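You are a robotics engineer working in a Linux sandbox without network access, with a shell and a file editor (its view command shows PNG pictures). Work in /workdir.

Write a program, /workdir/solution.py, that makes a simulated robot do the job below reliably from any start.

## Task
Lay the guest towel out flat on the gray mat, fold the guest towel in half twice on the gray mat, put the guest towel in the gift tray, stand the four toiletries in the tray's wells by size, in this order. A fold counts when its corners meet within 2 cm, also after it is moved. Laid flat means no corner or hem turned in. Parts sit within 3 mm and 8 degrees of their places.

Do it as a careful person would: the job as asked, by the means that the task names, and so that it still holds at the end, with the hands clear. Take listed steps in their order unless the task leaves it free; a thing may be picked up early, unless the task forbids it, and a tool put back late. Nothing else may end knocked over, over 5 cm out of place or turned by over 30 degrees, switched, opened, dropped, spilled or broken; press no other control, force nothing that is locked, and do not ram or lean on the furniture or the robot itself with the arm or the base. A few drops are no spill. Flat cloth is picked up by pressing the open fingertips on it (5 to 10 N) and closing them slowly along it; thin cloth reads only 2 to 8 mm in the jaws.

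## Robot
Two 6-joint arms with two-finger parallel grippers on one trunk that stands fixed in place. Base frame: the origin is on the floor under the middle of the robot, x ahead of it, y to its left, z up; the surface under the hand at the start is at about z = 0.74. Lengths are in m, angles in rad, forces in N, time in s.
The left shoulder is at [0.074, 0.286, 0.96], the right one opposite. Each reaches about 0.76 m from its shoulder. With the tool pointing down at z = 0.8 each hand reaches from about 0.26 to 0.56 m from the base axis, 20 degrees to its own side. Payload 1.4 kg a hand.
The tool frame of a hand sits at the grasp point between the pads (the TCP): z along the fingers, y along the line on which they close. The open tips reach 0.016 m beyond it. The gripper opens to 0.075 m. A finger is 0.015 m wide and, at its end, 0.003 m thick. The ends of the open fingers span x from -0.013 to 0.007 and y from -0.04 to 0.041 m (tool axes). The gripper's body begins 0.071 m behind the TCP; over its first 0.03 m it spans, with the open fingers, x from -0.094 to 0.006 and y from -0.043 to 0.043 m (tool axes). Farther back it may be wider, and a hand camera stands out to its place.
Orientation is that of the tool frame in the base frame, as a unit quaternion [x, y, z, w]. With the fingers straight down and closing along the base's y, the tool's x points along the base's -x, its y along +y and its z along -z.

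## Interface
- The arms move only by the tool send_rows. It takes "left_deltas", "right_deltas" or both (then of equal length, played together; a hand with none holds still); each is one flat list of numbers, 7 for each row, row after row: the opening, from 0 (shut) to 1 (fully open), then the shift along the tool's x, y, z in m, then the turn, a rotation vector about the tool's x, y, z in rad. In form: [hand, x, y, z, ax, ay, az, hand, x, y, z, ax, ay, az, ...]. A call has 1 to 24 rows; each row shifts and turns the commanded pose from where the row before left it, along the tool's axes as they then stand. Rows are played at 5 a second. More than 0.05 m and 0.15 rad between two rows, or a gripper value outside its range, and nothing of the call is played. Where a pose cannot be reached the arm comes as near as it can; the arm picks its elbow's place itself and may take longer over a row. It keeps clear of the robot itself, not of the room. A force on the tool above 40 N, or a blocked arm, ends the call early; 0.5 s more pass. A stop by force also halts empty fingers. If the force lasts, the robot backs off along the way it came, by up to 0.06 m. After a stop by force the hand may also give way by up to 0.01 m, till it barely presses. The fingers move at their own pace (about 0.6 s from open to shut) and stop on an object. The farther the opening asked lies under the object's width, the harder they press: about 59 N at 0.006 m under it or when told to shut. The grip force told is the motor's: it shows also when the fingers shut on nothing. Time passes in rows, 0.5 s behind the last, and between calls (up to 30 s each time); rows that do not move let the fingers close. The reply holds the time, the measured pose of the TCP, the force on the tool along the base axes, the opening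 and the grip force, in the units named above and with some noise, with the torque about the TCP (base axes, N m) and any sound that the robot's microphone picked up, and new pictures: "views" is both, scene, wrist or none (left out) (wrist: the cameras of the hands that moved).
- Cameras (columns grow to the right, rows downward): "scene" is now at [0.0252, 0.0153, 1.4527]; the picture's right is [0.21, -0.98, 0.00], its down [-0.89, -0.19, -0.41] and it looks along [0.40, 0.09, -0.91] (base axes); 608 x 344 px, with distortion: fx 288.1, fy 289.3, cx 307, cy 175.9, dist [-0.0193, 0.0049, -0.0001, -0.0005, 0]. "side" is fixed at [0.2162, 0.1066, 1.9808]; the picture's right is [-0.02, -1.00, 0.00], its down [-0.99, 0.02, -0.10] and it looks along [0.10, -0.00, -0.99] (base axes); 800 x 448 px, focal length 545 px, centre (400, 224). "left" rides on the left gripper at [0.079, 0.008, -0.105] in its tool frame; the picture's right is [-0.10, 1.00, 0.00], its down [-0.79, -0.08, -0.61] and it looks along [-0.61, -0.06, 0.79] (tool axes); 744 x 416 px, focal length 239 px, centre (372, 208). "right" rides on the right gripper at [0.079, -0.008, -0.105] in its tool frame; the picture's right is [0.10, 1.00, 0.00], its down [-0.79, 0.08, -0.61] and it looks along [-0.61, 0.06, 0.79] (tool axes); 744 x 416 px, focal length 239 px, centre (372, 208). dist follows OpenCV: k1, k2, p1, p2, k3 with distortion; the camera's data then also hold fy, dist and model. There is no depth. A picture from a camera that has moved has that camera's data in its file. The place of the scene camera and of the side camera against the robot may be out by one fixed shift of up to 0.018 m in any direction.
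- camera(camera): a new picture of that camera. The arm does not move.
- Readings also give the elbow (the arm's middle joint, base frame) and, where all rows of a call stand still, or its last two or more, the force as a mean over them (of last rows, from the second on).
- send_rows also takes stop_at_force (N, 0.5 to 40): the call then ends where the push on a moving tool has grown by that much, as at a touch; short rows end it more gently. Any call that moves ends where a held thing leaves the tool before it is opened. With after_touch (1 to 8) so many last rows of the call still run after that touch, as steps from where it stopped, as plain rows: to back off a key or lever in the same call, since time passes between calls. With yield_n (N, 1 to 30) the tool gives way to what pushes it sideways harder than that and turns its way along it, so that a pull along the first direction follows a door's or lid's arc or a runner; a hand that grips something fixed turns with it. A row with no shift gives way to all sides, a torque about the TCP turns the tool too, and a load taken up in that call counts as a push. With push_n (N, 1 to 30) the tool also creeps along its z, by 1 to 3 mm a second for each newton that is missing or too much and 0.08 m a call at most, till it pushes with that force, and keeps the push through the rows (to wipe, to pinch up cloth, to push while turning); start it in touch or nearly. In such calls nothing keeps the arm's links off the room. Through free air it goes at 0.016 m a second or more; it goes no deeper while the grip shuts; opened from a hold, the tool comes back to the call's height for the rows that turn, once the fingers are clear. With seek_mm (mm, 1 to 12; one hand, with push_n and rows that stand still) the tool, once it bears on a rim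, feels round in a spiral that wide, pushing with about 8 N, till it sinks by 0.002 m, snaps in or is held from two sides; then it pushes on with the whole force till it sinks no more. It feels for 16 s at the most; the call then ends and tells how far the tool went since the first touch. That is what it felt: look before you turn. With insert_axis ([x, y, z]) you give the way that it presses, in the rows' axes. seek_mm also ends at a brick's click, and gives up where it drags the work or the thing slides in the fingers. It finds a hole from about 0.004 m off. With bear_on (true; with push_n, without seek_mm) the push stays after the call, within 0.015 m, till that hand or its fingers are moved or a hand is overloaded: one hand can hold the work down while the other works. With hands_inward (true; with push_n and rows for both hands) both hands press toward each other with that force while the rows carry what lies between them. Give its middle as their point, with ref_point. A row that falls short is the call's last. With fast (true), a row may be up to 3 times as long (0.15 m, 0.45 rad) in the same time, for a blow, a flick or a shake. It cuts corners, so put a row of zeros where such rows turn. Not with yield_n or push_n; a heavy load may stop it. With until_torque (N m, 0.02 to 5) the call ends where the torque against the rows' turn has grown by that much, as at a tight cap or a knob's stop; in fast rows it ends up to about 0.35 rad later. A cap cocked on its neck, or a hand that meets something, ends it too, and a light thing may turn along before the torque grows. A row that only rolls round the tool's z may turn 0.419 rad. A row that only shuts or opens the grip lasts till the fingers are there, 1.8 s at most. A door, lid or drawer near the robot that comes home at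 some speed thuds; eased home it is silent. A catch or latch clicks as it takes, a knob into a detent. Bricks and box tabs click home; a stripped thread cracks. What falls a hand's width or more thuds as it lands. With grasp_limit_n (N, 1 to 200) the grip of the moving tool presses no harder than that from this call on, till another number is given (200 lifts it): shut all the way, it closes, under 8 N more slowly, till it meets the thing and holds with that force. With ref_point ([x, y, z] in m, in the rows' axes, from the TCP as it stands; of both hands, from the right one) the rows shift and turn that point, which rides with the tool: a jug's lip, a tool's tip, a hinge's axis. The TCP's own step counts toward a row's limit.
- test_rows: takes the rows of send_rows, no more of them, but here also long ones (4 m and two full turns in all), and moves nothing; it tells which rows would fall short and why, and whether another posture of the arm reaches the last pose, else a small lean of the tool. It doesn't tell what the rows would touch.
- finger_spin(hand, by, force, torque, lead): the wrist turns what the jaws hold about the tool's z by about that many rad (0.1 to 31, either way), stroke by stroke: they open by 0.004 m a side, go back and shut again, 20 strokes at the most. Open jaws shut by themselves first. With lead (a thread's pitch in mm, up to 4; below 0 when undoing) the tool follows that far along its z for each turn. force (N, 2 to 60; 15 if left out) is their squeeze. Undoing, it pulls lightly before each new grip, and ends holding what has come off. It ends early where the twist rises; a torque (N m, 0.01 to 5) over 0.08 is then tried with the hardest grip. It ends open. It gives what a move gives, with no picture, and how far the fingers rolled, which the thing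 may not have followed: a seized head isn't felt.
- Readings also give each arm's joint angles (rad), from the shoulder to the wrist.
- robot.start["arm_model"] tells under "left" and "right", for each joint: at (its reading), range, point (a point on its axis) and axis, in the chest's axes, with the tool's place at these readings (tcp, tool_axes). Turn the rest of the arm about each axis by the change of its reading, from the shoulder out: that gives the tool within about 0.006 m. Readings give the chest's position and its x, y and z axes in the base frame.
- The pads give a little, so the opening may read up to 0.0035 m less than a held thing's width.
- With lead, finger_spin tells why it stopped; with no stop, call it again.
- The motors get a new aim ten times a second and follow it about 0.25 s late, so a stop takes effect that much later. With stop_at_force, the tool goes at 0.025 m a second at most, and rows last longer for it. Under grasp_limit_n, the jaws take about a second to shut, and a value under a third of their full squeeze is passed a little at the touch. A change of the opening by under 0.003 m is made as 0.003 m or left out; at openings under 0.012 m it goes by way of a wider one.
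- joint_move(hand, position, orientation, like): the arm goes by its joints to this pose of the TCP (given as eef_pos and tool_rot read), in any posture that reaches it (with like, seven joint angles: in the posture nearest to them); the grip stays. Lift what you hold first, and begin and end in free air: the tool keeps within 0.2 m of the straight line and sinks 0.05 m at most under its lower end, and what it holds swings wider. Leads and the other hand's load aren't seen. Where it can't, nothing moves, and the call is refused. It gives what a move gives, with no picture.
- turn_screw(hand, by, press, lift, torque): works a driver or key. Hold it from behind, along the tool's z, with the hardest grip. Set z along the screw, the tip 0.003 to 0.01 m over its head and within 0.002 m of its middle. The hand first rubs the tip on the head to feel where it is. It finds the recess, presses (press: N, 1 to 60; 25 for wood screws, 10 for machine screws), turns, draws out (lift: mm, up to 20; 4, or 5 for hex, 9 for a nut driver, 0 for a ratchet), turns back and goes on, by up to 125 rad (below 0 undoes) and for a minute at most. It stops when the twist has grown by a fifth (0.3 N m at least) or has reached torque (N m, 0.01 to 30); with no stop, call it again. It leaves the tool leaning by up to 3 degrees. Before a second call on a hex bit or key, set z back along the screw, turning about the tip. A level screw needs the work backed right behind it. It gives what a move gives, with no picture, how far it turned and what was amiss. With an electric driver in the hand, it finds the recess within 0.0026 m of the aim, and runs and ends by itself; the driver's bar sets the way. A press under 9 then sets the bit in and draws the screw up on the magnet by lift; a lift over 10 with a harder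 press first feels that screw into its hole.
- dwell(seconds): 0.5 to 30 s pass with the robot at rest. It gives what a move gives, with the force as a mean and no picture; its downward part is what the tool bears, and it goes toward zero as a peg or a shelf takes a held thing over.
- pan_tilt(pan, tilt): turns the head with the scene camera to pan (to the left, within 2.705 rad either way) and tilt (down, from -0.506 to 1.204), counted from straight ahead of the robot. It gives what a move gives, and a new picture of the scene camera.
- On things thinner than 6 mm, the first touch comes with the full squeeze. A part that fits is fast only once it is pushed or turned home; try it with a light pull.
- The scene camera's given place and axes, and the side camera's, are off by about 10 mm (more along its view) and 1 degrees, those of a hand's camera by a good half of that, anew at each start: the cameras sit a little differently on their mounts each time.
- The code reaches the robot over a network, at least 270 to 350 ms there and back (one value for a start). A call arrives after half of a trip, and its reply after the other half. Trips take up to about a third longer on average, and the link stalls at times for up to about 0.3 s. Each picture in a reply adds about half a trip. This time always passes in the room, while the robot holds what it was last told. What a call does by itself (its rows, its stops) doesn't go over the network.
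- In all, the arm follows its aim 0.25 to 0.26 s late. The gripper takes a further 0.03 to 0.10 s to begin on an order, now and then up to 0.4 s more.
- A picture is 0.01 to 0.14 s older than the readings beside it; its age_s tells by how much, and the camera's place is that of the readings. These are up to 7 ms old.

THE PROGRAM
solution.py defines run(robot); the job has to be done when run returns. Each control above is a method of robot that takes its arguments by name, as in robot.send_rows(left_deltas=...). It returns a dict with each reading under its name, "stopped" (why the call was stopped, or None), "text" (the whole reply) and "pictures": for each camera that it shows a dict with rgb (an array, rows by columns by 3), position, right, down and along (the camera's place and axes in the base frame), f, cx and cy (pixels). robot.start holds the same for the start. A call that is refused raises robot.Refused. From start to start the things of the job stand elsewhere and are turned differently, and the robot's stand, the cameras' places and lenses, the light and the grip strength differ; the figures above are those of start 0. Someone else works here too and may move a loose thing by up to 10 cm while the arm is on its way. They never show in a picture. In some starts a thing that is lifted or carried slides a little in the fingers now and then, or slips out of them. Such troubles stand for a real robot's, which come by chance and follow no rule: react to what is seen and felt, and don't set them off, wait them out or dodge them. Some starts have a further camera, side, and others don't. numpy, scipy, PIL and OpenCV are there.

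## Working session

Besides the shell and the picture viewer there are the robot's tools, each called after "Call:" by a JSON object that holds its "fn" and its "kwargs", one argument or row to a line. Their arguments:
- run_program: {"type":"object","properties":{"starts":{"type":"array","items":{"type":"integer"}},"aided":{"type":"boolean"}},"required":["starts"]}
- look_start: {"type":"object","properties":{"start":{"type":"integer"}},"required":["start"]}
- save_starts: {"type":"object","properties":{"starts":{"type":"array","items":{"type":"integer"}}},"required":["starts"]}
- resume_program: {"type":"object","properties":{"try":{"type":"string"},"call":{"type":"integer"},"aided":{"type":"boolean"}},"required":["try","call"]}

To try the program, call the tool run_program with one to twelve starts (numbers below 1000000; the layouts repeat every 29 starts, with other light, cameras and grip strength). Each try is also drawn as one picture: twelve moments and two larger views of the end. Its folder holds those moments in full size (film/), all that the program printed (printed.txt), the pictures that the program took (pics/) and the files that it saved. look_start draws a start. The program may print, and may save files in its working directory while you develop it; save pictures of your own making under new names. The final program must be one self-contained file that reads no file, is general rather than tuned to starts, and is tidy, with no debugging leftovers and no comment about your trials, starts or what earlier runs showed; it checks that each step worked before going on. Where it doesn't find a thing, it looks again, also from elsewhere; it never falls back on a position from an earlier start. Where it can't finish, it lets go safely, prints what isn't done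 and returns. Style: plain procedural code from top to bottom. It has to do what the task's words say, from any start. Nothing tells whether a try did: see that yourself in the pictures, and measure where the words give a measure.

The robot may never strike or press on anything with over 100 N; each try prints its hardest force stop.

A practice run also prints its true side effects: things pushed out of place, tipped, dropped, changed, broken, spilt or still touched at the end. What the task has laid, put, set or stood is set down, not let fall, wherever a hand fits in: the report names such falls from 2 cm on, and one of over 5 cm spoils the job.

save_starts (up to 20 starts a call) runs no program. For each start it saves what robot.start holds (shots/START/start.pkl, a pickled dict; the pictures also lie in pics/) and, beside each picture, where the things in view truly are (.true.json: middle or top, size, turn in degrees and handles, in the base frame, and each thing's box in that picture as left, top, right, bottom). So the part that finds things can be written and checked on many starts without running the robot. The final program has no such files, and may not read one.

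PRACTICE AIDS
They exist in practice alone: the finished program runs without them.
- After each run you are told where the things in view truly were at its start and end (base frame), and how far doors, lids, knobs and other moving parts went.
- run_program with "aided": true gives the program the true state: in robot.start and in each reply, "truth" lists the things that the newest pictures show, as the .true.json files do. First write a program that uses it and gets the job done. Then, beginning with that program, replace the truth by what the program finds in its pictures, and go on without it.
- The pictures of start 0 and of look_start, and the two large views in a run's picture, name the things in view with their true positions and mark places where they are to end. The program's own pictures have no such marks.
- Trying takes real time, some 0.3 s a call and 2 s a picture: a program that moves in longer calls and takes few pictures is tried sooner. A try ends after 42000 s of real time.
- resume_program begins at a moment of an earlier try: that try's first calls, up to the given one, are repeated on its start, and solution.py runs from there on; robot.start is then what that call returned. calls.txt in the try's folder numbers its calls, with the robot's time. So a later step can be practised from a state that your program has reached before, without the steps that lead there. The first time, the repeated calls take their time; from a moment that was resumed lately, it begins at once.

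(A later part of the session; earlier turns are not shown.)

```bash
cd /workdir; ls; wc -l src/*.py
```

```text
__pycache__
pics
runs
shots
solution.py
src
start0
tmp
tools
   138 src/a_base.py
   116 src/b_move.py
   229 src/c_see.py
   147 src/d_survey.py
    76 src/dev.py
    86 src/e_tray.py
   136 src/f_hand.py
   117 src/g_towel.py
   332 src/h_cloth.py
   121 src/i_fold.py
   139 src/j_things.py
   340 src/k_wells.py
    16 src/l_main.py
    80 src/x10.py
    23 src/x11.py
   107 src/x2.py
    63 src/x3.py
    69 src/x4.py
    21 src/x5.py
    33 src/x6.py
    37 src/x7.py
    13 src/x8.py
    25 src/x9.py
    25 src/xp.py
  2489 total
```

```bash
cd /workdir; cat src/a_base.py src/b_move.py
```

```text
import re

import numpy as np
import cv2
from scipy import ndimage
from scipy.spatial import cKDTree
from scipy.spatial.transform import Rotation

HANDS = ("left", "right")
SIDE = {"left": 1.0, "right": -1.0}
UP = np.array([0.0, 0.0, 1.0])
JAW = 0.075
TIP = 0.016
TABLE = 0.74

state = {}


def unit(v):
    v = np.asarray(v, float)
    return v / np.maximum(np.linalg.norm(v, axis=-1, keepdims=True), 1e-12)


def length(v):
    return np.linalg.norm(v, axis=-1)


def turn(vector):
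    return cv2.Rodrigues(np.asarray(vector, float))[0]


def turn_vector(matrix):
    return Rotation.from_matrix(matrix).as_rotvec()


def wrap(angle, period=2 * np.pi):
    return (angle + period / 2) % period - period / 2


def heading(v):
    return float(np.arctan2(v[1], v[0]))


def ray(angle):
    return np.stack([np.cos(angle), np.sin(angle)], -1)


def left_of(v):
    return np.asarray(v)[..., 1::-1] * [-1, 1]


def at(xy, z):
    xy = np.asarray(xy, float)[..., :2]
    return np.concatenate([xy, np.zeros_like(xy[..., :1]) + np.asarray(z)[..., None]], -1)


# ---------------------------------------------------------------- the arms

LOW = np.array([-2.58, -1.535, 0.035, -1.535, 0.035, -2.059])
HIGH = np.array([3.02, 2.059, 3.054, 1.535, 3.106, 2.059])
UPPER_ARM, FOREARM, CROOK = 0.264, np.hypot(0.245, 0.06), np.arctan2(0.06, 0.245)
WRIST = np.array([-0.044, 0.0, -0.1664])


def arm_base(hand):
    return np.array([0.06, 0.3 * SIDE[hand]])


def bearing(hand, p):
    return heading(np.asarray(p)[:2] - arm_base(hand))


def tool_axes(yaw, tilt=0.0, toward=0.0):
    """Fingers down, turned by yaw, then leaned so that they point toward a heading."""
    lean = turn(np.array([np.sin(toward), -np.cos(toward), 0.0]) * tilt)
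    return lean @ turn(UP * yaw) @ np.diag([-1.0, 1.0, -1.0])


def joint_angles(hand, p, R):
    """Joint angles for tool poses (any leading shape), and the arm's spare length."""
    wrist = p + R @ WRIST
    d = wrist[..., :2] - arm_base(hand)
    azimuth = np.arctan2(d[..., 1], d[..., 0])
    out = at(ray(azimuth), 0.0)
    across = at(left_of(out), 0.0)
    z = R[..., 2]
    pitch = np.arctan2((z * out).sum(-1), z[..., 2]) % (2 * np.pi)
    hinge = out * np.cos(pitch)[..., None] - UP * np.sin(pitch)[..., None]
    swing = np.arcsin(np.clip((z * across).sum(-1), -1, 1))
    roll = np.arctan2(-(hinge * R[..., 1]).sum(-1), (hinge * R[..., 0]).sum(-1))
    r = length(d) - 0.02 - 0.074 * np.sin(pitch)
    h = wrist[..., 2] - 0.96 - 0.074 * np.cos(pitch)
    span = np.hypot(r, h)
    bend = np.arccos(np.clip((span ** 2 - UPPER_ARM ** 2 - FOREARM ** 2) / (2 * UPPER_ARM * FOREARM), -1, 1))
    shoulder = np.arctan2(r, h) - np.arctan2(FOREARM * np.sin(bend), UPPER_ARM + FOREARM * np.cos(bend))
    elbow = bend + CROOK
    s = SIDE[hand]
    q = np.stack([-s * azimuth, shoulder, elbow, pitch - shoulder - elbow, np.pi / 2 + s * swing, -s * roll], -1)
    return q, UPPER_ARM + FOREARM - span


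def reach_margin(hand, p, R):
    """How far inside its limits the arm is at these poses, in rad; below zero is out of reach."""
    q, spare = joint_angles(hand, p - state["error"][hand][7:10], R)
    return np.minimum(np.minimum(q - LOW, HIGH - q).min(-1), spare * 10)


def joint_lines(hand, p, R):
    """Each joint's axis, a point on it, and the lever at which the hand's weight bends it."""
    q = joint_angles(hand, p, R)[0]
    out = at(ray(-SIDE[hand] * q[0]), 0.0)
    across = at(left_of(out), 0.0)
    pitches = np.array([np.pi / 2, q[1], q[1] + q[2] - CROOK, q[1:4].sum(), q[1:4].sum() + np.pi / 2])
    links = np.outer(np.sin(pitches), out) + np.outer(np.cos(pitches), UP)
    points = at(arm_base(hand), 0.96) + np.cumsum(links * [[0.02], [UPPER_ARM], [FOREARM], [0.074], [0]], 0)
    points = np.vstack([at(arm_base(hand), 0.96), points])
    levers = (points[5] + 0.05 * R[:, 2] - points) @ out * [0, 1, 1, 1, 0, 0]
    return [UP, across, across, across, links[4], R[:, 2]], points, levers


def true_pose(hand, p, R, error=None, lines=None):
    """Where the tool really is at a reading; error holds six joint offsets, a sag and a shift."""
    error = state["error"][hand] if error is None else error
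    axes, points, levers = lines or joint_lines(hand, p, R)
    for k in range(5, -1, -1):
        bent = turn(axes[k] * (error[k] + error[6] * levers[k]))
        p, R = points[k] + bent @ (p - points[k]), bent @ R
    return p + error[7:10], R


def reading_for(hand, p, R):
    """The reading at which the tool really is at this pose."""
    read_p, read_R = p, R
    for _ in range(4):
        got_p, got_R = true_pose(hand, read_p, read_R)
        read_p, read_R = read_p + p - got_p, turn(turn_vector(R @ got_R.T)) @ read_R
    return read_p, read_R


# ---------------------------------------------------------------- moving

def reading(hand, reply=None):
    reply = reply or state["reply"]
    return np.array(reply[hand + "_eef_pos"]), Rotation.from_quat(reply[hand + "_tool_rot"]).as_matrix()


def measured(hand):
    return true_pose(hand, *reading(hand))


def fingertip(hand):
    p, R = measured(hand)
    return p + R[:, 2] * TIP


def grip_width(hand):
    return state["reply"][hand + "_grip_width"]


def begin(robot):
    state.clear()
    state.update(robot=robot, reply=robot.start, head=np.zeros(6), cast={}, solids={}, things={})
    state["error"] = {h: np.zeros(13) for h in HANDS}
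    state["mount"] = {h: np.zeros(3) for h in HANDS}
    state["sent"] = {h: reading(h) for h in HANDS}
    state["aim"] = {h: reading(h) for h in HANDS}
    state["jaw"] = {h: min(grip_width(h), JAW) for h in HANDS}


def step(p=None, R=None, jaw=None, rows=1):
    """One leg of a path; what is left out stays as it was."""
    return p, R, jaw, rows


def move(paths, speed=0.045, views=None, **options):
    """Play paths of equally many legs, one for each hand that moves; speed is in m a row.

    Returns whether they were played to their end."""
    fast = speed > 0.045
    spin = 0.33 if fast else 0.125
    poses = {h: [(*state["aim"][h], state["jaw"][h])] for h in paths}
    for legs in zip(*paths.values()):
        ends, count = {}, 1
        for hand, (p, R, jaw, rows) in zip(paths, legs):
            p0, R0, jaw0 = poses[hand][-1]
            shift = np.zeros(3) if p is None else np.asarray(p, float) - p0
            twist = np.zeros(3) if R is None else turn_vector(R0.T @ R)
            ends[hand] = shift, twist, 0.0 if jaw is None else jaw - jaw0
            count = max(count, rows, int(np.ceil(max(length(shift) / speed, length(twist) / spin) - 1e-6)))
        for hand, (shift, twist, widen) in ends.items():
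            p0, R0, jaw0 = poses[hand][-1]
            poses[hand] += [(p0 + shift * t, R0 @ turn(twist * t), jaw0 + widen * t)
                            for t in np.arange(1, count + 1) / count]
    total, first, misses = len(next(iter(poses.values()))) - 1, 0, 0
    while first < total:
        last = min(first + 24, total)
        call, sent = dict(options), {}
        for hand, track in poses.items():
            rows, sent[hand] = [], [state["sent"][hand]]
            for before, (p, R, jaw) in zip(track[first:last], track[first + 1:last + 1]):
                p0, R0 = sent[hand][-1]
                still = length(p - before[0]) < 1e-9 and np.abs(R - before[1]).max() < 1e-9
                p1, R1 = (p0, R0) if still else reading_for(hand, p, R)
                shift, twist = R0.T @ (p1 - p0), turn_vector(R0.T @ R1) * (not still)
                scale = 1 / max(1, length(shift) / (0.149 if fast else 0.0495), length(twist) / (0.44 if fast else 0.148))
                rows += [np.clip(jaw / JAW, 0, 1), *shift * scale, *twist * scale]
                sent[hand].append((p0 + R0 @ shift * scale, R0 @ turn(twist * scale)))
            call[hand + "_deltas"] = [float(v) for v in rows]
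        if fast:
            call["fast"] = True
        if views and last == total:
            call["views"] = views
        reply = state["reply"] = state["robot"].send_rows(**call)
        short = {h: int(row) for h, row in re.findall(r"(left|right) hand out of reach.*?row (\d+)", reply["text"])}
        played = min(short.values(), default=last - first)
        for hand, track in poses.items():
            state["sent"][hand] = sent[hand][played]
            state["aim"][hand], state["jaw"][hand] = track[first + played][:2], track[first + played][2]
            p, R = reading(hand)
            astray = length(p - sent[hand][played][0]) > (0.05 if state["jaw"][hand] == 0 else 0.03)
            if reply["stopped"] or hand in short or "push_n" in options or astray:
                row = np.argmin([length(q - p) + 0.1 * length(turn_vector(R.T @ Q)) - 1e-6 * k
                                 for k, (q, Q) in enumerate(sent[hand])])
                state["sent"][hand] = p, R if hand in short or reply["stopped"] else sent[hand][row][1]
                state["aim"][hand] = true_pose(hand, *state["sent"][hand])
                if reply["stopped"]:
                    state["jaw"][hand] = track[first + max(row, 1)][2]
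        first, misses = first + max(played, 1), misses + bool(short)
        if reply["stopped"] or misses > 8:
            return False
    return all(length(state["aim"][h][0] - track[-1][0]) < 0.015 for h, track in poses.items()) or not short


def correct(goals, views=None, gain=1.0):
    """Aim the soft arms past their goals (position and axes) by what they miss.

    Each joint comes to rest from the same side every time, so that its friction repeats."""
    paths = {}
    for hand, (p, R) in goals.items():
        (now_p, now_R), (aim_p, aim_R) = measured(hand), state["aim"][hand]
        shift, twist = p - now_p, turn_vector(R @ now_R.T)
        aim_p = aim_p + shift * min(gain, 0.04 / max(length(shift), 1e-9))
        aim_R = turn(twist * min(0.8 * gain, 0.15 / max(length(twist), 1e-9))) @ aim_R
        back = true_pose(hand, aim_p, aim_R, np.array([1, -1, -1, 1, -1, 1, 0, 0, 0, 0]) * 0.012)
        paths[hand] = [step(*back, rows=2), step(), step(aim_p, aim_R, rows=2), step(rows=3)]
    return move(paths, views=views)


def settle(goals, within=0.002, tries=2):
    for _ in range(tries):
        off = {h: (p, R) for h, (p, R) in goals.items()
               if length(p - measured(h)[0]) > within or length(turn_vector(R @ measured(h)[1].T)) > 0.025}
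        if not off or not correct(off):
            break
```

```bash
cd /workdir; cat src/c_see.py src/d_survey.py src/f_hand.py
```

```text
# ---------------------------------------------------------------- cameras

LIGHT, WARM, TRAY = range(3)
FINGER = np.array([[0.007, 0, 0.016], [-0.007, 0, 0.016], [0.007, 0.003, 0.016], [-0.007, 0.003, 0.016],
                   [0.003, 0.009, -0.007], [0.014, 0, -0.066], [0.01, 0.024, -0.066],
                   [-0.06, 0, -0.058], [-0.05, 0.024, -0.066]])
NEAR_TIP = np.array([0.007, 0.0, 0.015])


def picture(name, reply=None):
    """A picture with its camera's data, as the robot tells them."""
    reply = reply or state["reply"]
    shown = reply["pictures"][name]
    view = dict(name=name, rgb=shown["rgb"], dist=shown.get("dist"),
                f=np.array([shown["f"], shown.get("fy", shown["f"])]), c=np.array([shown["cx"], shown["cy"]]) - 0.5)
    p, R = np.array(shown["position"], float), np.column_stack([shown["right"], shown["down"], shown["along"]])
    if name in HANDS:
        tool_p, tool_R = view["reading"] = reading(name, reply)
        view.update(lines=joint_lines(name, tool_p, tool_R), jaw=reply[name + "_grip_width"])
        p, R = tool_R.T @ (p - tool_p), tool_R.T @ R
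    view["told"] = p, R
    return placed(view)


def placed(view, error=None):
    """The picture with its camera put where it really is."""
    name, (p, R) = view["name"], view["told"]
    if name not in HANDS:
        error = state["head"] if error is None else error
        return {**view, "p": p + error[3:], "R": turn(error[:3]) @ R}
    error = state["error"][name] if error is None else error
    tool_p, tool_R = true_pose(name, *view["reading"], error, view["lines"])
    askew = turn(error[10:])
    p = NEAR_TIP + askew @ (p + state["mount"][name] - NEAR_TIP)
    return {**view, "p": tool_p + tool_R @ p, "R": tool_R @ askew @ R, "tool": (tool_p, tool_R)}


def nudged(view, change):
    """The picture with its camera, and its hand, turned about the camera and shifted."""
    askew = turn(change[:3])
    moved = {**view, "p": view["p"] + change[3:], "R": askew @ view["R"]}
    if "tool" in view:
        moved["tool"] = moved["p"] + askew @ (view["tool"][0] - view["p"]), askew @ view["tool"][1]
    return moved


def look(name):
    """A new picture, with its colours worked out."""
    state["reply"] = {**state["reply"], **state["robot"].camera(camera=name)}
    return seen(name)


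def seen(name, reply=None):
    return with_colours(picture(name, reply))


def distort(view, xy):
    if view["dist"] is None:
        return xy
    k1, k2, p1, p2, k3 = view["dist"]
    x, y = xy[..., 0], xy[..., 1]
    r = np.minimum(x * x + y * y, 4.0)
    gain = 1 + r * (k1 + r * (k2 + r * k3))
    return np.stack([x * gain + 2 * p1 * x * y + p2 * (r + 2 * x * x),
                     y * gain + 2 * p2 * x * y + p1 * (r + 2 * y * y)], -1)


def project(view, points):
    local = (np.asarray(points) - view["p"]) @ view["R"]
    return distort(view, local[..., :2] / np.maximum(local[..., 2:], 1e-3)) * view["f"] + view["c"]


def rays(view, pixels):
    shown = (np.asarray(pixels, float) - view["c"]) / view["f"]
    xy = shown
    for _ in range(4):
        xy = xy + shown - distort(view, xy)
    return np.concatenate([xy, np.ones_like(xy[..., :1])], -1) @ view["R"].T


def on_level(view, pixels, z):
    d = rays(view, pixels)
    return view["p"] + d * (z - view["p"][2]) / np.minimum(d[..., 2:], -1e-3)


def sample(image, pixels, outside=0.0):
    """The image's values at these pixels (any leading shape)."""
    return ndimage.map_coordinates(image, [pixels[..., 1], pixels[..., 0]], output=np.float32, order=1, cval=outside)


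def covered(view, points):
    """The pixels that the hull of these points covers."""
    mask = np.zeros(view["rgb"].shape[:2], np.uint8)
    pixels = np.round(np.clip(project(view, points), -5000, 5000)).astype(np.int32)
    cv2.fillConvexPoly(mask, cv2.convexHull(pixels.reshape(-1, 2)), 1)
    return mask > 0


def grown(mask, pixels):
    disc = cv2.getStructuringElement(cv2.MORPH_ELLIPSE, (2 * abs(pixels) + 1,) * 2)
    return (cv2.dilate if pixels > 0 else cv2.erode)(mask.astype(np.uint8), disc) > 0


def finger_points(jaw, side):
    return (FINGER + [0, jaw / 2, 0]) * [1, side, 1]


def ramp(value, low, high):
    return np.clip((value - low) / (high - low), 0, 1)


def with_colours(view):
    """Add lightness, red and yellow tint (zero on the mat), and what the camera's own hand hides."""
    level = np.log(cv2.GaussianBlur(view["rgb"].astype(np.float32), (0, 0), 0.7) + 6)
    light, red, yellow = level.mean(2), level[..., 0] - level[..., 1], level[..., 1] - level[..., 2]
    gray = (np.hypot(red, yellow) < 0.17) & (light >= np.median(light))
    guess = (np.median(red[gray]), np.median(yellow[gray])) if gray.any() else (0.0, 0.0)
    cast = state["cast"].get(view["name"], guess)
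    red, yellow = red - cast[0], yellow - cast[1]
    hidden = np.zeros(light.shape, bool)
    if view["name"] in HANDS:
        p, R = view["tool"]
        body = np.array([[0.006, y, z] for y in (-0.05, 0.05) for z in (-0.058, -0.11)])
        for part in (finger_points(view["jaw"], 1), finger_points(view["jaw"], -1), body):
            hidden |= covered(view, p + part @ R.T)
        hidden = grown(hidden, 4)
    brown = ramp(red, 0.06, 0.16) * ramp(1.1 * red - yellow, -0.02, 0.06) * ramp(yellow, -0.02, 0.04)
    maps = [light, 1.5 * np.clip(yellow, 0, 0.6), cv2.GaussianBlur(brown, (0, 0), 0.7)]
    return {**view, "light": light, "red": red, "yellow": yellow, "cast": cast, "hidden": hidden, "maps": maps}


def fingertip_pixels(rgb):
    value = cv2.GaussianBlur(rgb.astype(np.float32), (0, 0), 0.7).max(2)
    tips = []
    for x0, x1 in ((255, 365), (380, 490)):
        part = value[130:260, x0:x1]
        dark, light = np.percentile(part, [8, 80])
        labels, _ = ndimage.label(part < dark + min(0.45 * (light - dark), 35))
        foot = labels[-1][labels[-1] > 0]
        if not len(foot):
            return None
        ys, xs = np.nonzero(labels == np.bincount(foot).argmax())
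        if ys.min() < 4:
            return None
        x = xs[ys <= ys.min() + 2].mean()
        line = ys.min() + np.linspace(-4, 4, 81)
        column = ndimage.map_coordinates(part, [line, np.full(81, x)], order=1)
        tips.append((x + x0, line[np.argmax(column < (column[0] + column[-1]) / 2)] + 130))
    return np.array(tips)


def mount_error(view):
    """How far a hand camera sits off its told place, as the open fingertips show it, or None."""
    pixels = fingertip_pixels(view["rgb"])
    if pixels is None:
        return None
    p, R = view["told"]
    d = rays({**view, "R": R}, pixels)
    span = np.array([0.0, view["jaw"] + 0.0032, 0.0])
    depth = np.linalg.lstsq(np.column_stack([-d[0], d[1]]), span, rcond=None)[0]
    error = NEAR_TIP - p - depth @ d / 2
    return error if length(depth[1] * d[1] - depth[0] * d[0] - span) < 0.002 and length(error) < 0.035 else None


# ---------------------------------------------------------------- fitting outlines

def edge(points, tangents, falling, channel, shown=True):
    """Points of an outline; the picture's channel falls across it toward `falling`."""
    rows = np.zeros((len(points), 11))
    rows[:, :3], rows[:, 3:6], rows[:, 6:9], rows[:, 9], rows[:, 10] = points, tangents, falling, channel, shown
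    return rows


def straight_edge(a, b, falling, channel, shown=True, count=24):
    return edge(a + np.outer(np.linspace(0.03, 0.97, count), b - a), unit(b - a), falling, channel, shown)


def find_edges(view, rows, window):
    """Look across an outline for the picture's edges: pixels, normals, offsets, trust and whether in view."""
    pixels = project(view, rows[:, :3])
    normals = unit(left_of(project(view, rows[:, :3] + 1e-3 * rows[:, 3:6]) - pixels))
    normals *= np.sign(((project(view, rows[:, :3] + 1e-3 * rows[:, 6:9]) - pixels) * normals).sum(1))[:, None]
    along = np.arange(-window - 3, window + 3.1, 0.5)
    track = pixels[:, None] + normals[:, None] * along[:, None]
    blocked = sample(view["hidden"], track, 1.0) > 0
    profile = np.zeros(blocked.shape, np.float32)
    for channel in np.unique(rows[:, 9]).astype(int):
        profile[rows[:, 9] == channel] = sample(view["maps"][channel], track[rows[:, 9] == channel])
    blur = 1.5 + window / 8
    fall = -2.5 * blur * ndimage.gaussian_filter1d(profile, blur, axis=1, order=1)
    fall[ndimage.maximum_filter1d(blocked, int(5 * blur), axis=1)] = 0
    score = np.minimum(fall, 0.5 + 0.1 * fall) * np.exp(-0.7 * (along / window) ** 2)
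    score[(fall < np.roll(fall, 1, 1)) | (fall < np.roll(fall, -1, 1))] = -1
    best = np.argmax(score[:, 4:-4], 1) + 4
    before, peak, after = (fall[np.arange(len(rows)), best + k] for k in (-1, 0, 1))
    offsets = along[best] + np.clip(0.25 * (before - after) / np.minimum(before - 2 * peak + after, -1e-6), -1, 1)
    in_view = rows[:, 10] * ~blocked[:, len(along) // 2] * ((rows[:, :3] - view["p"]) @ view["R"][:, 2] > 0.03)
    return pixels, normals, offsets, ramp(peak, 0.08, 0.3) * in_view, in_view


def fit_outlines(sights, x, spread, windows, centre=None):
    """Fit parameters to pictures. A sight is (outline, indices it depends on); outline(x) gives (view, edge rows).

    Returns the parameters, and for each sight how many points are in view and how many lie on an edge."""
    x = np.array(x, float)
    centre = x.copy() if centre is None else centre
    for window in windows:
        slopes, offsets, trust, counts = [], [], [], []
        for outline, used in sights:
            view, rows = outline(x)
            pixels, normals, offset, weight, in_view = find_edges(view, rows, window)
            slope = np.zeros((len(rows), len(x)))
            for k in used:
                near_view, near_rows = outline(x + 1e-5 * (np.arange(len(x)) == k))
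                slope[:, k] = ((project(near_view, near_rows[:, :3]) - pixels) * normals).sum(1) / 1e-5
            slopes.append(slope * (weight > 0)[:, None])
            offsets.append(offset)
            trust.append(weight)
            counts.append((in_view.sum(), (weight * (np.abs(offset) < 1.5)).sum()))
        J, offset, weight = np.vstack(slopes), np.concatenate(offsets), np.concatenate(trust)
        prior = np.diag((max(window / 2, 1.5) / np.asarray(spread)) ** 2)
        change = np.zeros(len(x))
        for scale in (1.0, 0.6, 0.4, 0.3):
            w = weight / (1 + ((offset - J @ change) / (scale * window)) ** 2) ** 2
            change = np.linalg.solve(J.T @ (J * w[:, None]) + prior, J.T @ (w * offset) - prior @ (x - centre))
        x += change
    return x, np.array(counts)


# ---------------------------------------------------------------- the table

MAT, MAT_TOP = np.array([0.2, 0.45]), 0.7413
PARK = {"left": (np.array([0.09, 0.55, 0.98]), tool_axes(1.4)), "right": (np.array([0.26, -0.48, 0.98]), tool_axes(-0.4))}
TOUR = {"left": [(0.40, 0.30, 0.98, 0.0, 0.45), (0.33, 0.10, 0.94, -1.6, 0.0), (0.25, 0.50, 0.92, -0.6, 0.0),
                 (0.38, 0.46, 0.94, 1.8, 0.25)],
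        "right": [(0.36, -0.33, 0.98, 0.0, 0.45), (0.33, -0.28, 0.94, 1.4, 0.0), (0.26, 0.04, 0.93, 0.2, 0.2),
                  (0.38, 0.10, 0.94, 2.2, 0.55)]}
ARM_SPREAD = np.array([0.012, 0.012, 0.012, 0.06, 0.05, 0.06, 0.03, 0.004, 0.007, 0.005, 0.01, 0.01, 0.01])
PLAY = np.array([0.005] * 3 + [0.001] * 3)
HEAD_SPREAD = np.array([0.015] * 3 + [0.015] * 3)


def plan_grid(cell, low=(0.0, -0.6), high=(0.9, 1.0)):
    return np.stack(np.meshgrid(np.arange(low[0], high[0], cell), np.arange(low[1], high[1], cell), indexing="ij"), -1)


def in_frame(points, pose):
    """Points in the frame of something that lies at pose (x, y, heading)."""
    d = np.asarray(points)[..., :2] - pose[:2]
    return np.stack([d @ ray(pose[2]), d @ left_of(ray(pose[2]))], -1)


def from_frame(points, pose):
    points = np.asarray(points, float)
    return pose[:2] + points[..., :1] * ray(pose[2]) + points[..., 1:2] * left_of(ray(pose[2]))


def box_distance(local, half):
    d = np.abs(local) - half
    return length(np.maximum(d, 0)) + np.minimum(d.max(-1), 0)


def best_match(layers, grid, pattern, size, angles):
    """The pose at which a pattern (weights for each layer, by place in its own frame) fits best, and its score."""
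    cell = grid[1, 0, 0] - grid[0, 0, 0]
    span = np.arange(-int(size / cell), int(size / cell) + 1) * cell
    local = np.stack(np.meshgrid(span, span, indexing="ij"), -1)
    best = -np.inf, None
    for angle in angles:
        weights = pattern(in_frame(local, np.array([0.0, 0.0, angle])))
        score = sum(cv2.filter2D(layer, -1, w.astype(np.float32), borderType=cv2.BORDER_CONSTANT)
                    for layer, w in zip(layers, weights))
        if score.max() > best[0]:
            best = score.max(), np.append(grid[np.unravel_index(score.argmax(), score.shape)], angle)
    return best[1], best[0]


def share(mask):
    return mask / max(mask.sum(), 1)


def find_mat(view):
    grid = plan_grid(0.008)
    wood = sample(ramp(view["yellow"], 0.15, 0.3), project(view, at(grid, TABLE)))

    def pattern(local):
        d = box_distance(local, MAT)
        return [share((d > 0) & (d < 0.024)) - 0.5 * share((d < 0) & (d > -0.024)) - 2 * share(d < 0)]
    pose, score = best_match([wood], grid, pattern, 0.55, np.radians(np.arange(-20, 21, 2)))
    return pose if score > 0.25 else None


def rectangle_edges(pose, half, z, channel, inward, count=24):
    corners = at(from_frame(half * np.array([[1, 1], [-1, 1], [-1, -1], [1, -1]]), pose), z)
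    return np.vstack([straight_edge(a, b, at(left_of(unit(b - a)), 0.0) * inward, channel, count=count)
                      for a, b in zip(corners, np.roll(corners, -1, 0))])


def calibrate(views, mat):
    """Fit the mat's place and the errors of both arms and of all cameras to the mat's edges."""
    slots = {"scene": np.arange(3, 9), "left": np.arange(9, 22), "right": np.arange(22, 35)}
    home = {h: reading(h, state["robot"].start) for h in HANDS}
    home_lines = {h: joint_lines(h, *home[h]) for h in HANDS}

    def error_of(name, x):
        error = x[slots[name]]
        if name in HANDS:
            error[7:10] += home[name][0] + error[7:10] - true_pose(name, *home[name], error, home_lines[name])[0]
        return error

    def sights(with_tray):
        found = []
        for k, view in enumerate(views):
            own = 38 + 6 * k + np.arange(6)
            used = np.concatenate([np.arange(3), slots[view["name"]], own, [35, 36, 37]])
            bright = np.percentile(view["light"][view["yellow"] >= np.percentile(view["yellow"], 85)], 75)
            shaded = view["hidden"] | (view["light"] < bright - 0.6) | (view["maps"][TRAY] > 0.7)

            def posed(x, view=view, own=own):
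                return nudged(placed(view, error_of(view["name"], x)), x[own] * (view["name"] in HANDS))
            found.append((lambda x, posed=posed, shaded=shaded: (
                {**posed(x), "hidden": shaded}, rectangle_edges(x[:3], MAT, MAT_TOP, WARM, 1, 50)), used))
            if with_tray:
                found.append((lambda x, posed=posed, eye=posed(x)["p"]: (posed(x), tray_edges(x[35:38], eye)[::2]), used))
        return found
    spread = np.concatenate([[0.03] * 3, HEAD_SPREAD, ARM_SPREAD, ARM_SPREAD, [0.03] * 3, *[PLAY] * len(views)])
    x = np.append(mat, np.zeros(len(spread) - 3))
    centre = x.copy()
    x, counts = fit_outlines(sights(False), x, spread, (40, 28, 18, 11, 7, 4))
    state["mat"] = x[:3]
    tray = find_tray(placed(views[0], error_of("scene", x)))
    if tray is not None:
        x[35:38] = centre[35:38] = tray
        x = fit_outlines(sights(True), x, spread, (5, 4, 3), centre)[0]
    names = np.array([view["name"] for view in views])
    if any(counts[names == name, 1].sum() < 0.3 * counts[names == name, 0].sum() for name in slots):
        return False
    state.update(mat=x[:3], head=error_of("scene", x), error={h: error_of(h, x) for h in HANDS})
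    state["aim"] = {h: true_pose(h, *state["sent"][h]) for h in HANDS}
    state["tray"] = None if tray is None else x[35:38]
    for name in slots:
        tints = []
        for view in (placed(view) for view in views if view["name"] == name):
            pixels = project(view, at(from_frame(plan_grid(0.02, -MAT + 0.03, MAT - 0.03), x[:3]), TABLE))
            free = (sample(view["hidden"], pixels, 1.0) == 0) & (sample(view["light"], pixels) > 4.3)
            tint = np.column_stack([sample(view["red"], pixels[free]), sample(view["yellow"], pixels[free])])
            tints.append(tint[length(tint) < 0.15] + view["cast"])
        if len(np.vstack(tints)) > 20:
            state["cast"][name] = tuple(np.median(np.vstack(tints), 0))
    return True


def survey():
    """Show the mat to all cameras, and learn from its edges how arms and cameras really stand."""
    state["robot"].pan_tilt(pan=0.3, tilt=1.1)
    replies = []
    for stops in zip(*TOUR.values()):
        paths = {h: [step(stop[:3], tool_axes(stop[3], stop[4], bearing(h, stop)), JAW), step()]
                 for h, stop in zip(TOUR, stops)}
        if not move(paths, speed=0.1, views="wrist"):
            return False
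        replies.append(state["reply"])
    move({h: [step(*PARK[h])] for h in HANDS}, speed=0.1)
    scene = look("scene")
    views = [scene]
    for hand in HANDS:
        lightest = np.max([reply["pictures"][hand]["rgb"] for reply in replies], 0)
        error = mount_error({**picture(hand, replies[0]), "rgb": lightest})
        if error is None:
            return False
        state["mount"][hand] = error
        views += [seen(hand, reply) for reply in replies]
    mat = find_mat(scene)
    return mat is not None and calibrate(views, mat)



# ---------------------------------------------------------------- room for the hands

PLATE_EDGE, PLATE_TOP, PLATE_HALF = 0.16, 0.875, 0.45
SAFE, ROLL = 0.875, 1.95
EASES = np.stack(np.meshgrid([0, 0.12, -0.12, 0.25, -0.25, 0.45, -0.45, 0.7, -0.7], np.arange(-18, 19) * 0.08,
                             np.arange(-18, 19) * 0.08), -1).reshape(-1, 3)


def grip_axes(angles):
    """Tool axes from yaw, cant (the fingers lean along their closing line) and tilt (they lean toward the yaw)."""
    return Rotation.from_euler("ZXY", np.asarray(angles, float) * [1, 1, -1] + [0, 0, np.pi]).as_matrix()


def grip_angles(R):
    yaw, cant, rest = Rotation.from_matrix(R).as_euler("ZXY")
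    return np.array([yaw, cant, wrap(np.pi - rest)])


def box_points(low, high, count):
    grid = np.stack(np.meshgrid(*[np.linspace(a, b, n) for a, b, n in zip(low, high, count)], indexing="ij"), -1)
    return grid[((grid == low) | (grid == high)).any(-1)]


def hand_points(hand, jaw):
    """Points on the fingers, the gripper's body, the camera and the wrist, in the tool frame."""
    along = np.linspace(0.15, 1, 6)[:, None, None]
    base = box_points([-0.06, 0, -0.06], [0.013, 0.024, -0.06], (4, 2, 1))
    tip = np.column_stack([np.interp(base[:, 0], [-0.06, 0.013], [-0.007, 0.007]), base[:, 1] / 8, np.full(len(base), TIP)])
    finger = (tip + along * (base - tip)).reshape(-1, 3) + [0, jaw / 2, 0]
    camera = box_points([-0.012] * 3, [0.012] * 3, (2, 2, 2)) @ turn([0, 0.66, 0])
    camera = np.vstack([camera, np.outer([0.3, 0.6], [-0.09, 0, 0.02])]) + [0.088, 0.009 * SIDE[hand], -0.116]
    ring = at(ray(np.arange(8) * np.pi / 4) * 0.04, 0.0) + WRIST * [1, 1, 0]
    return np.vstack([finger, finger * [1, -1, 1], box_points([-0.1, -0.058, -0.105], [0.012, 0.058, -0.062], (5, 5, 2)),
                      camera, ring - UP * 0.13, ring - UP * 0.17, ring - UP * 0.21])


def clearance(points, without=()):
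    """How far points are from the table, the robot's plate and all that stands on the table."""
    x, z = points[..., 0], points[..., 2]
    gap = np.minimum(z - MAT_TOP, np.maximum(x - PLATE_EDGE, np.maximum(z - PLATE_TOP, np.abs(points[..., 1]) - PLATE_HALF)))
    for name, (pose, half, rounding, top) in state["solids"].items():
        low = z < top + 0.02
        if name not in without and low.any():
            beside = box_distance(in_frame(points[low], pose), half) - rounding
            gap[low] = np.minimum(gap[low], np.maximum(beside, z[low] - top))
    return gap


def shortfall(hand, tips, axes, jaw=0.0, without=()):
    """By how much fingertip poses miss the arm's reach or the room that the hand needs; zero where they don't."""
    places = tips - axes[..., 2] * TIP
    lack = np.maximum(1 - reach_margin(hand, places, axes) / 0.09, 0)
    tried = np.argsort(lack, kind="stable")[:np.clip((lack == 0).sum(), 12, 300)]
    points = hand_points(hand, jaw)
    room = clearance(places[tried, None] + points @ axes[tried].transpose(0, 2, 1), without)
    lack += 20
    lack[tried] += np.maximum(np.minimum(0.007, (TIP - points[:, 2]) * 0.1) - room, 0).max(-1) / 0.005 - 20
    return np.where(lack < 1e-9, 0.0, lack)


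def cheapest(options, cost, lack_of):
    """The cheapest option that lacks nothing, and its cost; failing that, the nearest one, at a cost above 10."""
    best = None, np.inf
    for part in filter(len, np.split(np.argsort(cost), [1, 40, 300, 1200, 4000])):
        lack = lack_of(options[part])
        price = np.where(lack > 0, 10 + lack + 0.1 * cost[part], cost[part])
        if price.min() < best[1]:
            best = options[part[price.argmin()]], price.min()
        if best[1] < 10:
            break
    return best


def eased(hand, tip, wish, jaw=0.0, without=()):
    """The angles nearest to the wished ones that reach and room allow at a fingertip place, and their cost."""
    yaw = bearing(hand, tip) + np.clip(wrap(wish[0] - bearing(hand, tip)), -ROLL, ROLL)
    options = np.array([yaw, wish[1], wish[2]]) + EASES
    cost = length(EASES * [1.2, 0.45, 1]) + 5 * (np.abs(options[:, 1]) > 1.45)
    return cheapest(options, cost, lambda angles: shortfall(hand, tip, grip_axes(angles), jaw, without))


def tip_step(tip, R, jaw=None, rows=1):
    return step(np.asarray(tip) - R[:, 2] * TIP, R, jaw, rows)


def air_step(hand, tip, wish, jaw=None, rows=1):
    angles = eased(hand, tip, wish, state["jaw"][hand] if jaw is None else jaw)[0]
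    return tip_step(tip, grip_axes(angles), jaw, rows)


def aimed_tip(hand):
    p, R = state["aim"][hand]
    return p + R[:, 2] * TIP


def unwound(hand, tip, angles):
    """The angles with the yaw as the wrist has to turn to it."""
    return np.array([bearing(hand, tip) + wrap(angles[0] - bearing(hand, tip)), angles[1], angles[2]])


def aimed_angles(hand):
    return unwound(hand, aimed_tip(hand), grip_angles(state["aim"][hand][1]))


def sweep(hand, start, end, count):
    """Evenly spaced places from one to another that keep round the arm's own base."""
    run = np.linspace(0, 1, count + 1)
    turned, out = (a + (b - a) * run for a, b in zip(*[(bearing(hand, p), length(p[:2] - arm_base(hand))) for p in (start, end)]))
    return at(arm_base(hand) + ray(turned) * out[:, None], start[2] + (end[2] - start[2]) * run)


def way(hand, tip, wish, jaw=None):
    """A path over everything on the table to a fingertip place."""
    start, first, last = aimed_tip(hand), aimed_angles(hand), unwound(hand, tip, wish)
    near = length(tip[:2] - start[:2]) < 0.04 and abs(last[0] - first[0]) < 0.3
    places = sweep(hand, *(at(p, max(p[2], 0 if near else SAFE)) for p in (start, tip)), 4)
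    path = [air_step(hand, place, first + (last - first) * k / 4, jaw if k == 4 else None) for k, place in enumerate(places)]
    return path + [air_step(hand, tip, wish, jaw)]


def travel(goals, jaw=None, views=None):
    """Take hands to their goals (fingertip place and wished angles) by way of a safe height."""
    rest = [step(rows=3 if views else 1)]
    there = move({h: way(h, np.asarray(tip, float), wish, jaw) + rest for h, (tip, wish) in goals.items()}, 0.09, views)
    for hand in goals:
        (p, R), (sent_p, sent_R) = reading(hand), state["sent"][hand]
        if length(p - sent_p) > 0.014 or length(turn_vector(R @ sent_R.T)) > 0.05:
            state["sent"][hand], state["aim"][hand] = (p, R), measured(hand)
    return there


def park(hands):
    away = [h for h in hands if length(state["aim"][h][0] - PARK[h][0]) > 0.03]
    return not away or travel({h: (PARK[h][0] - UP * TIP, grip_angles(PARK[h][1])) for h in away}, JAW)
```

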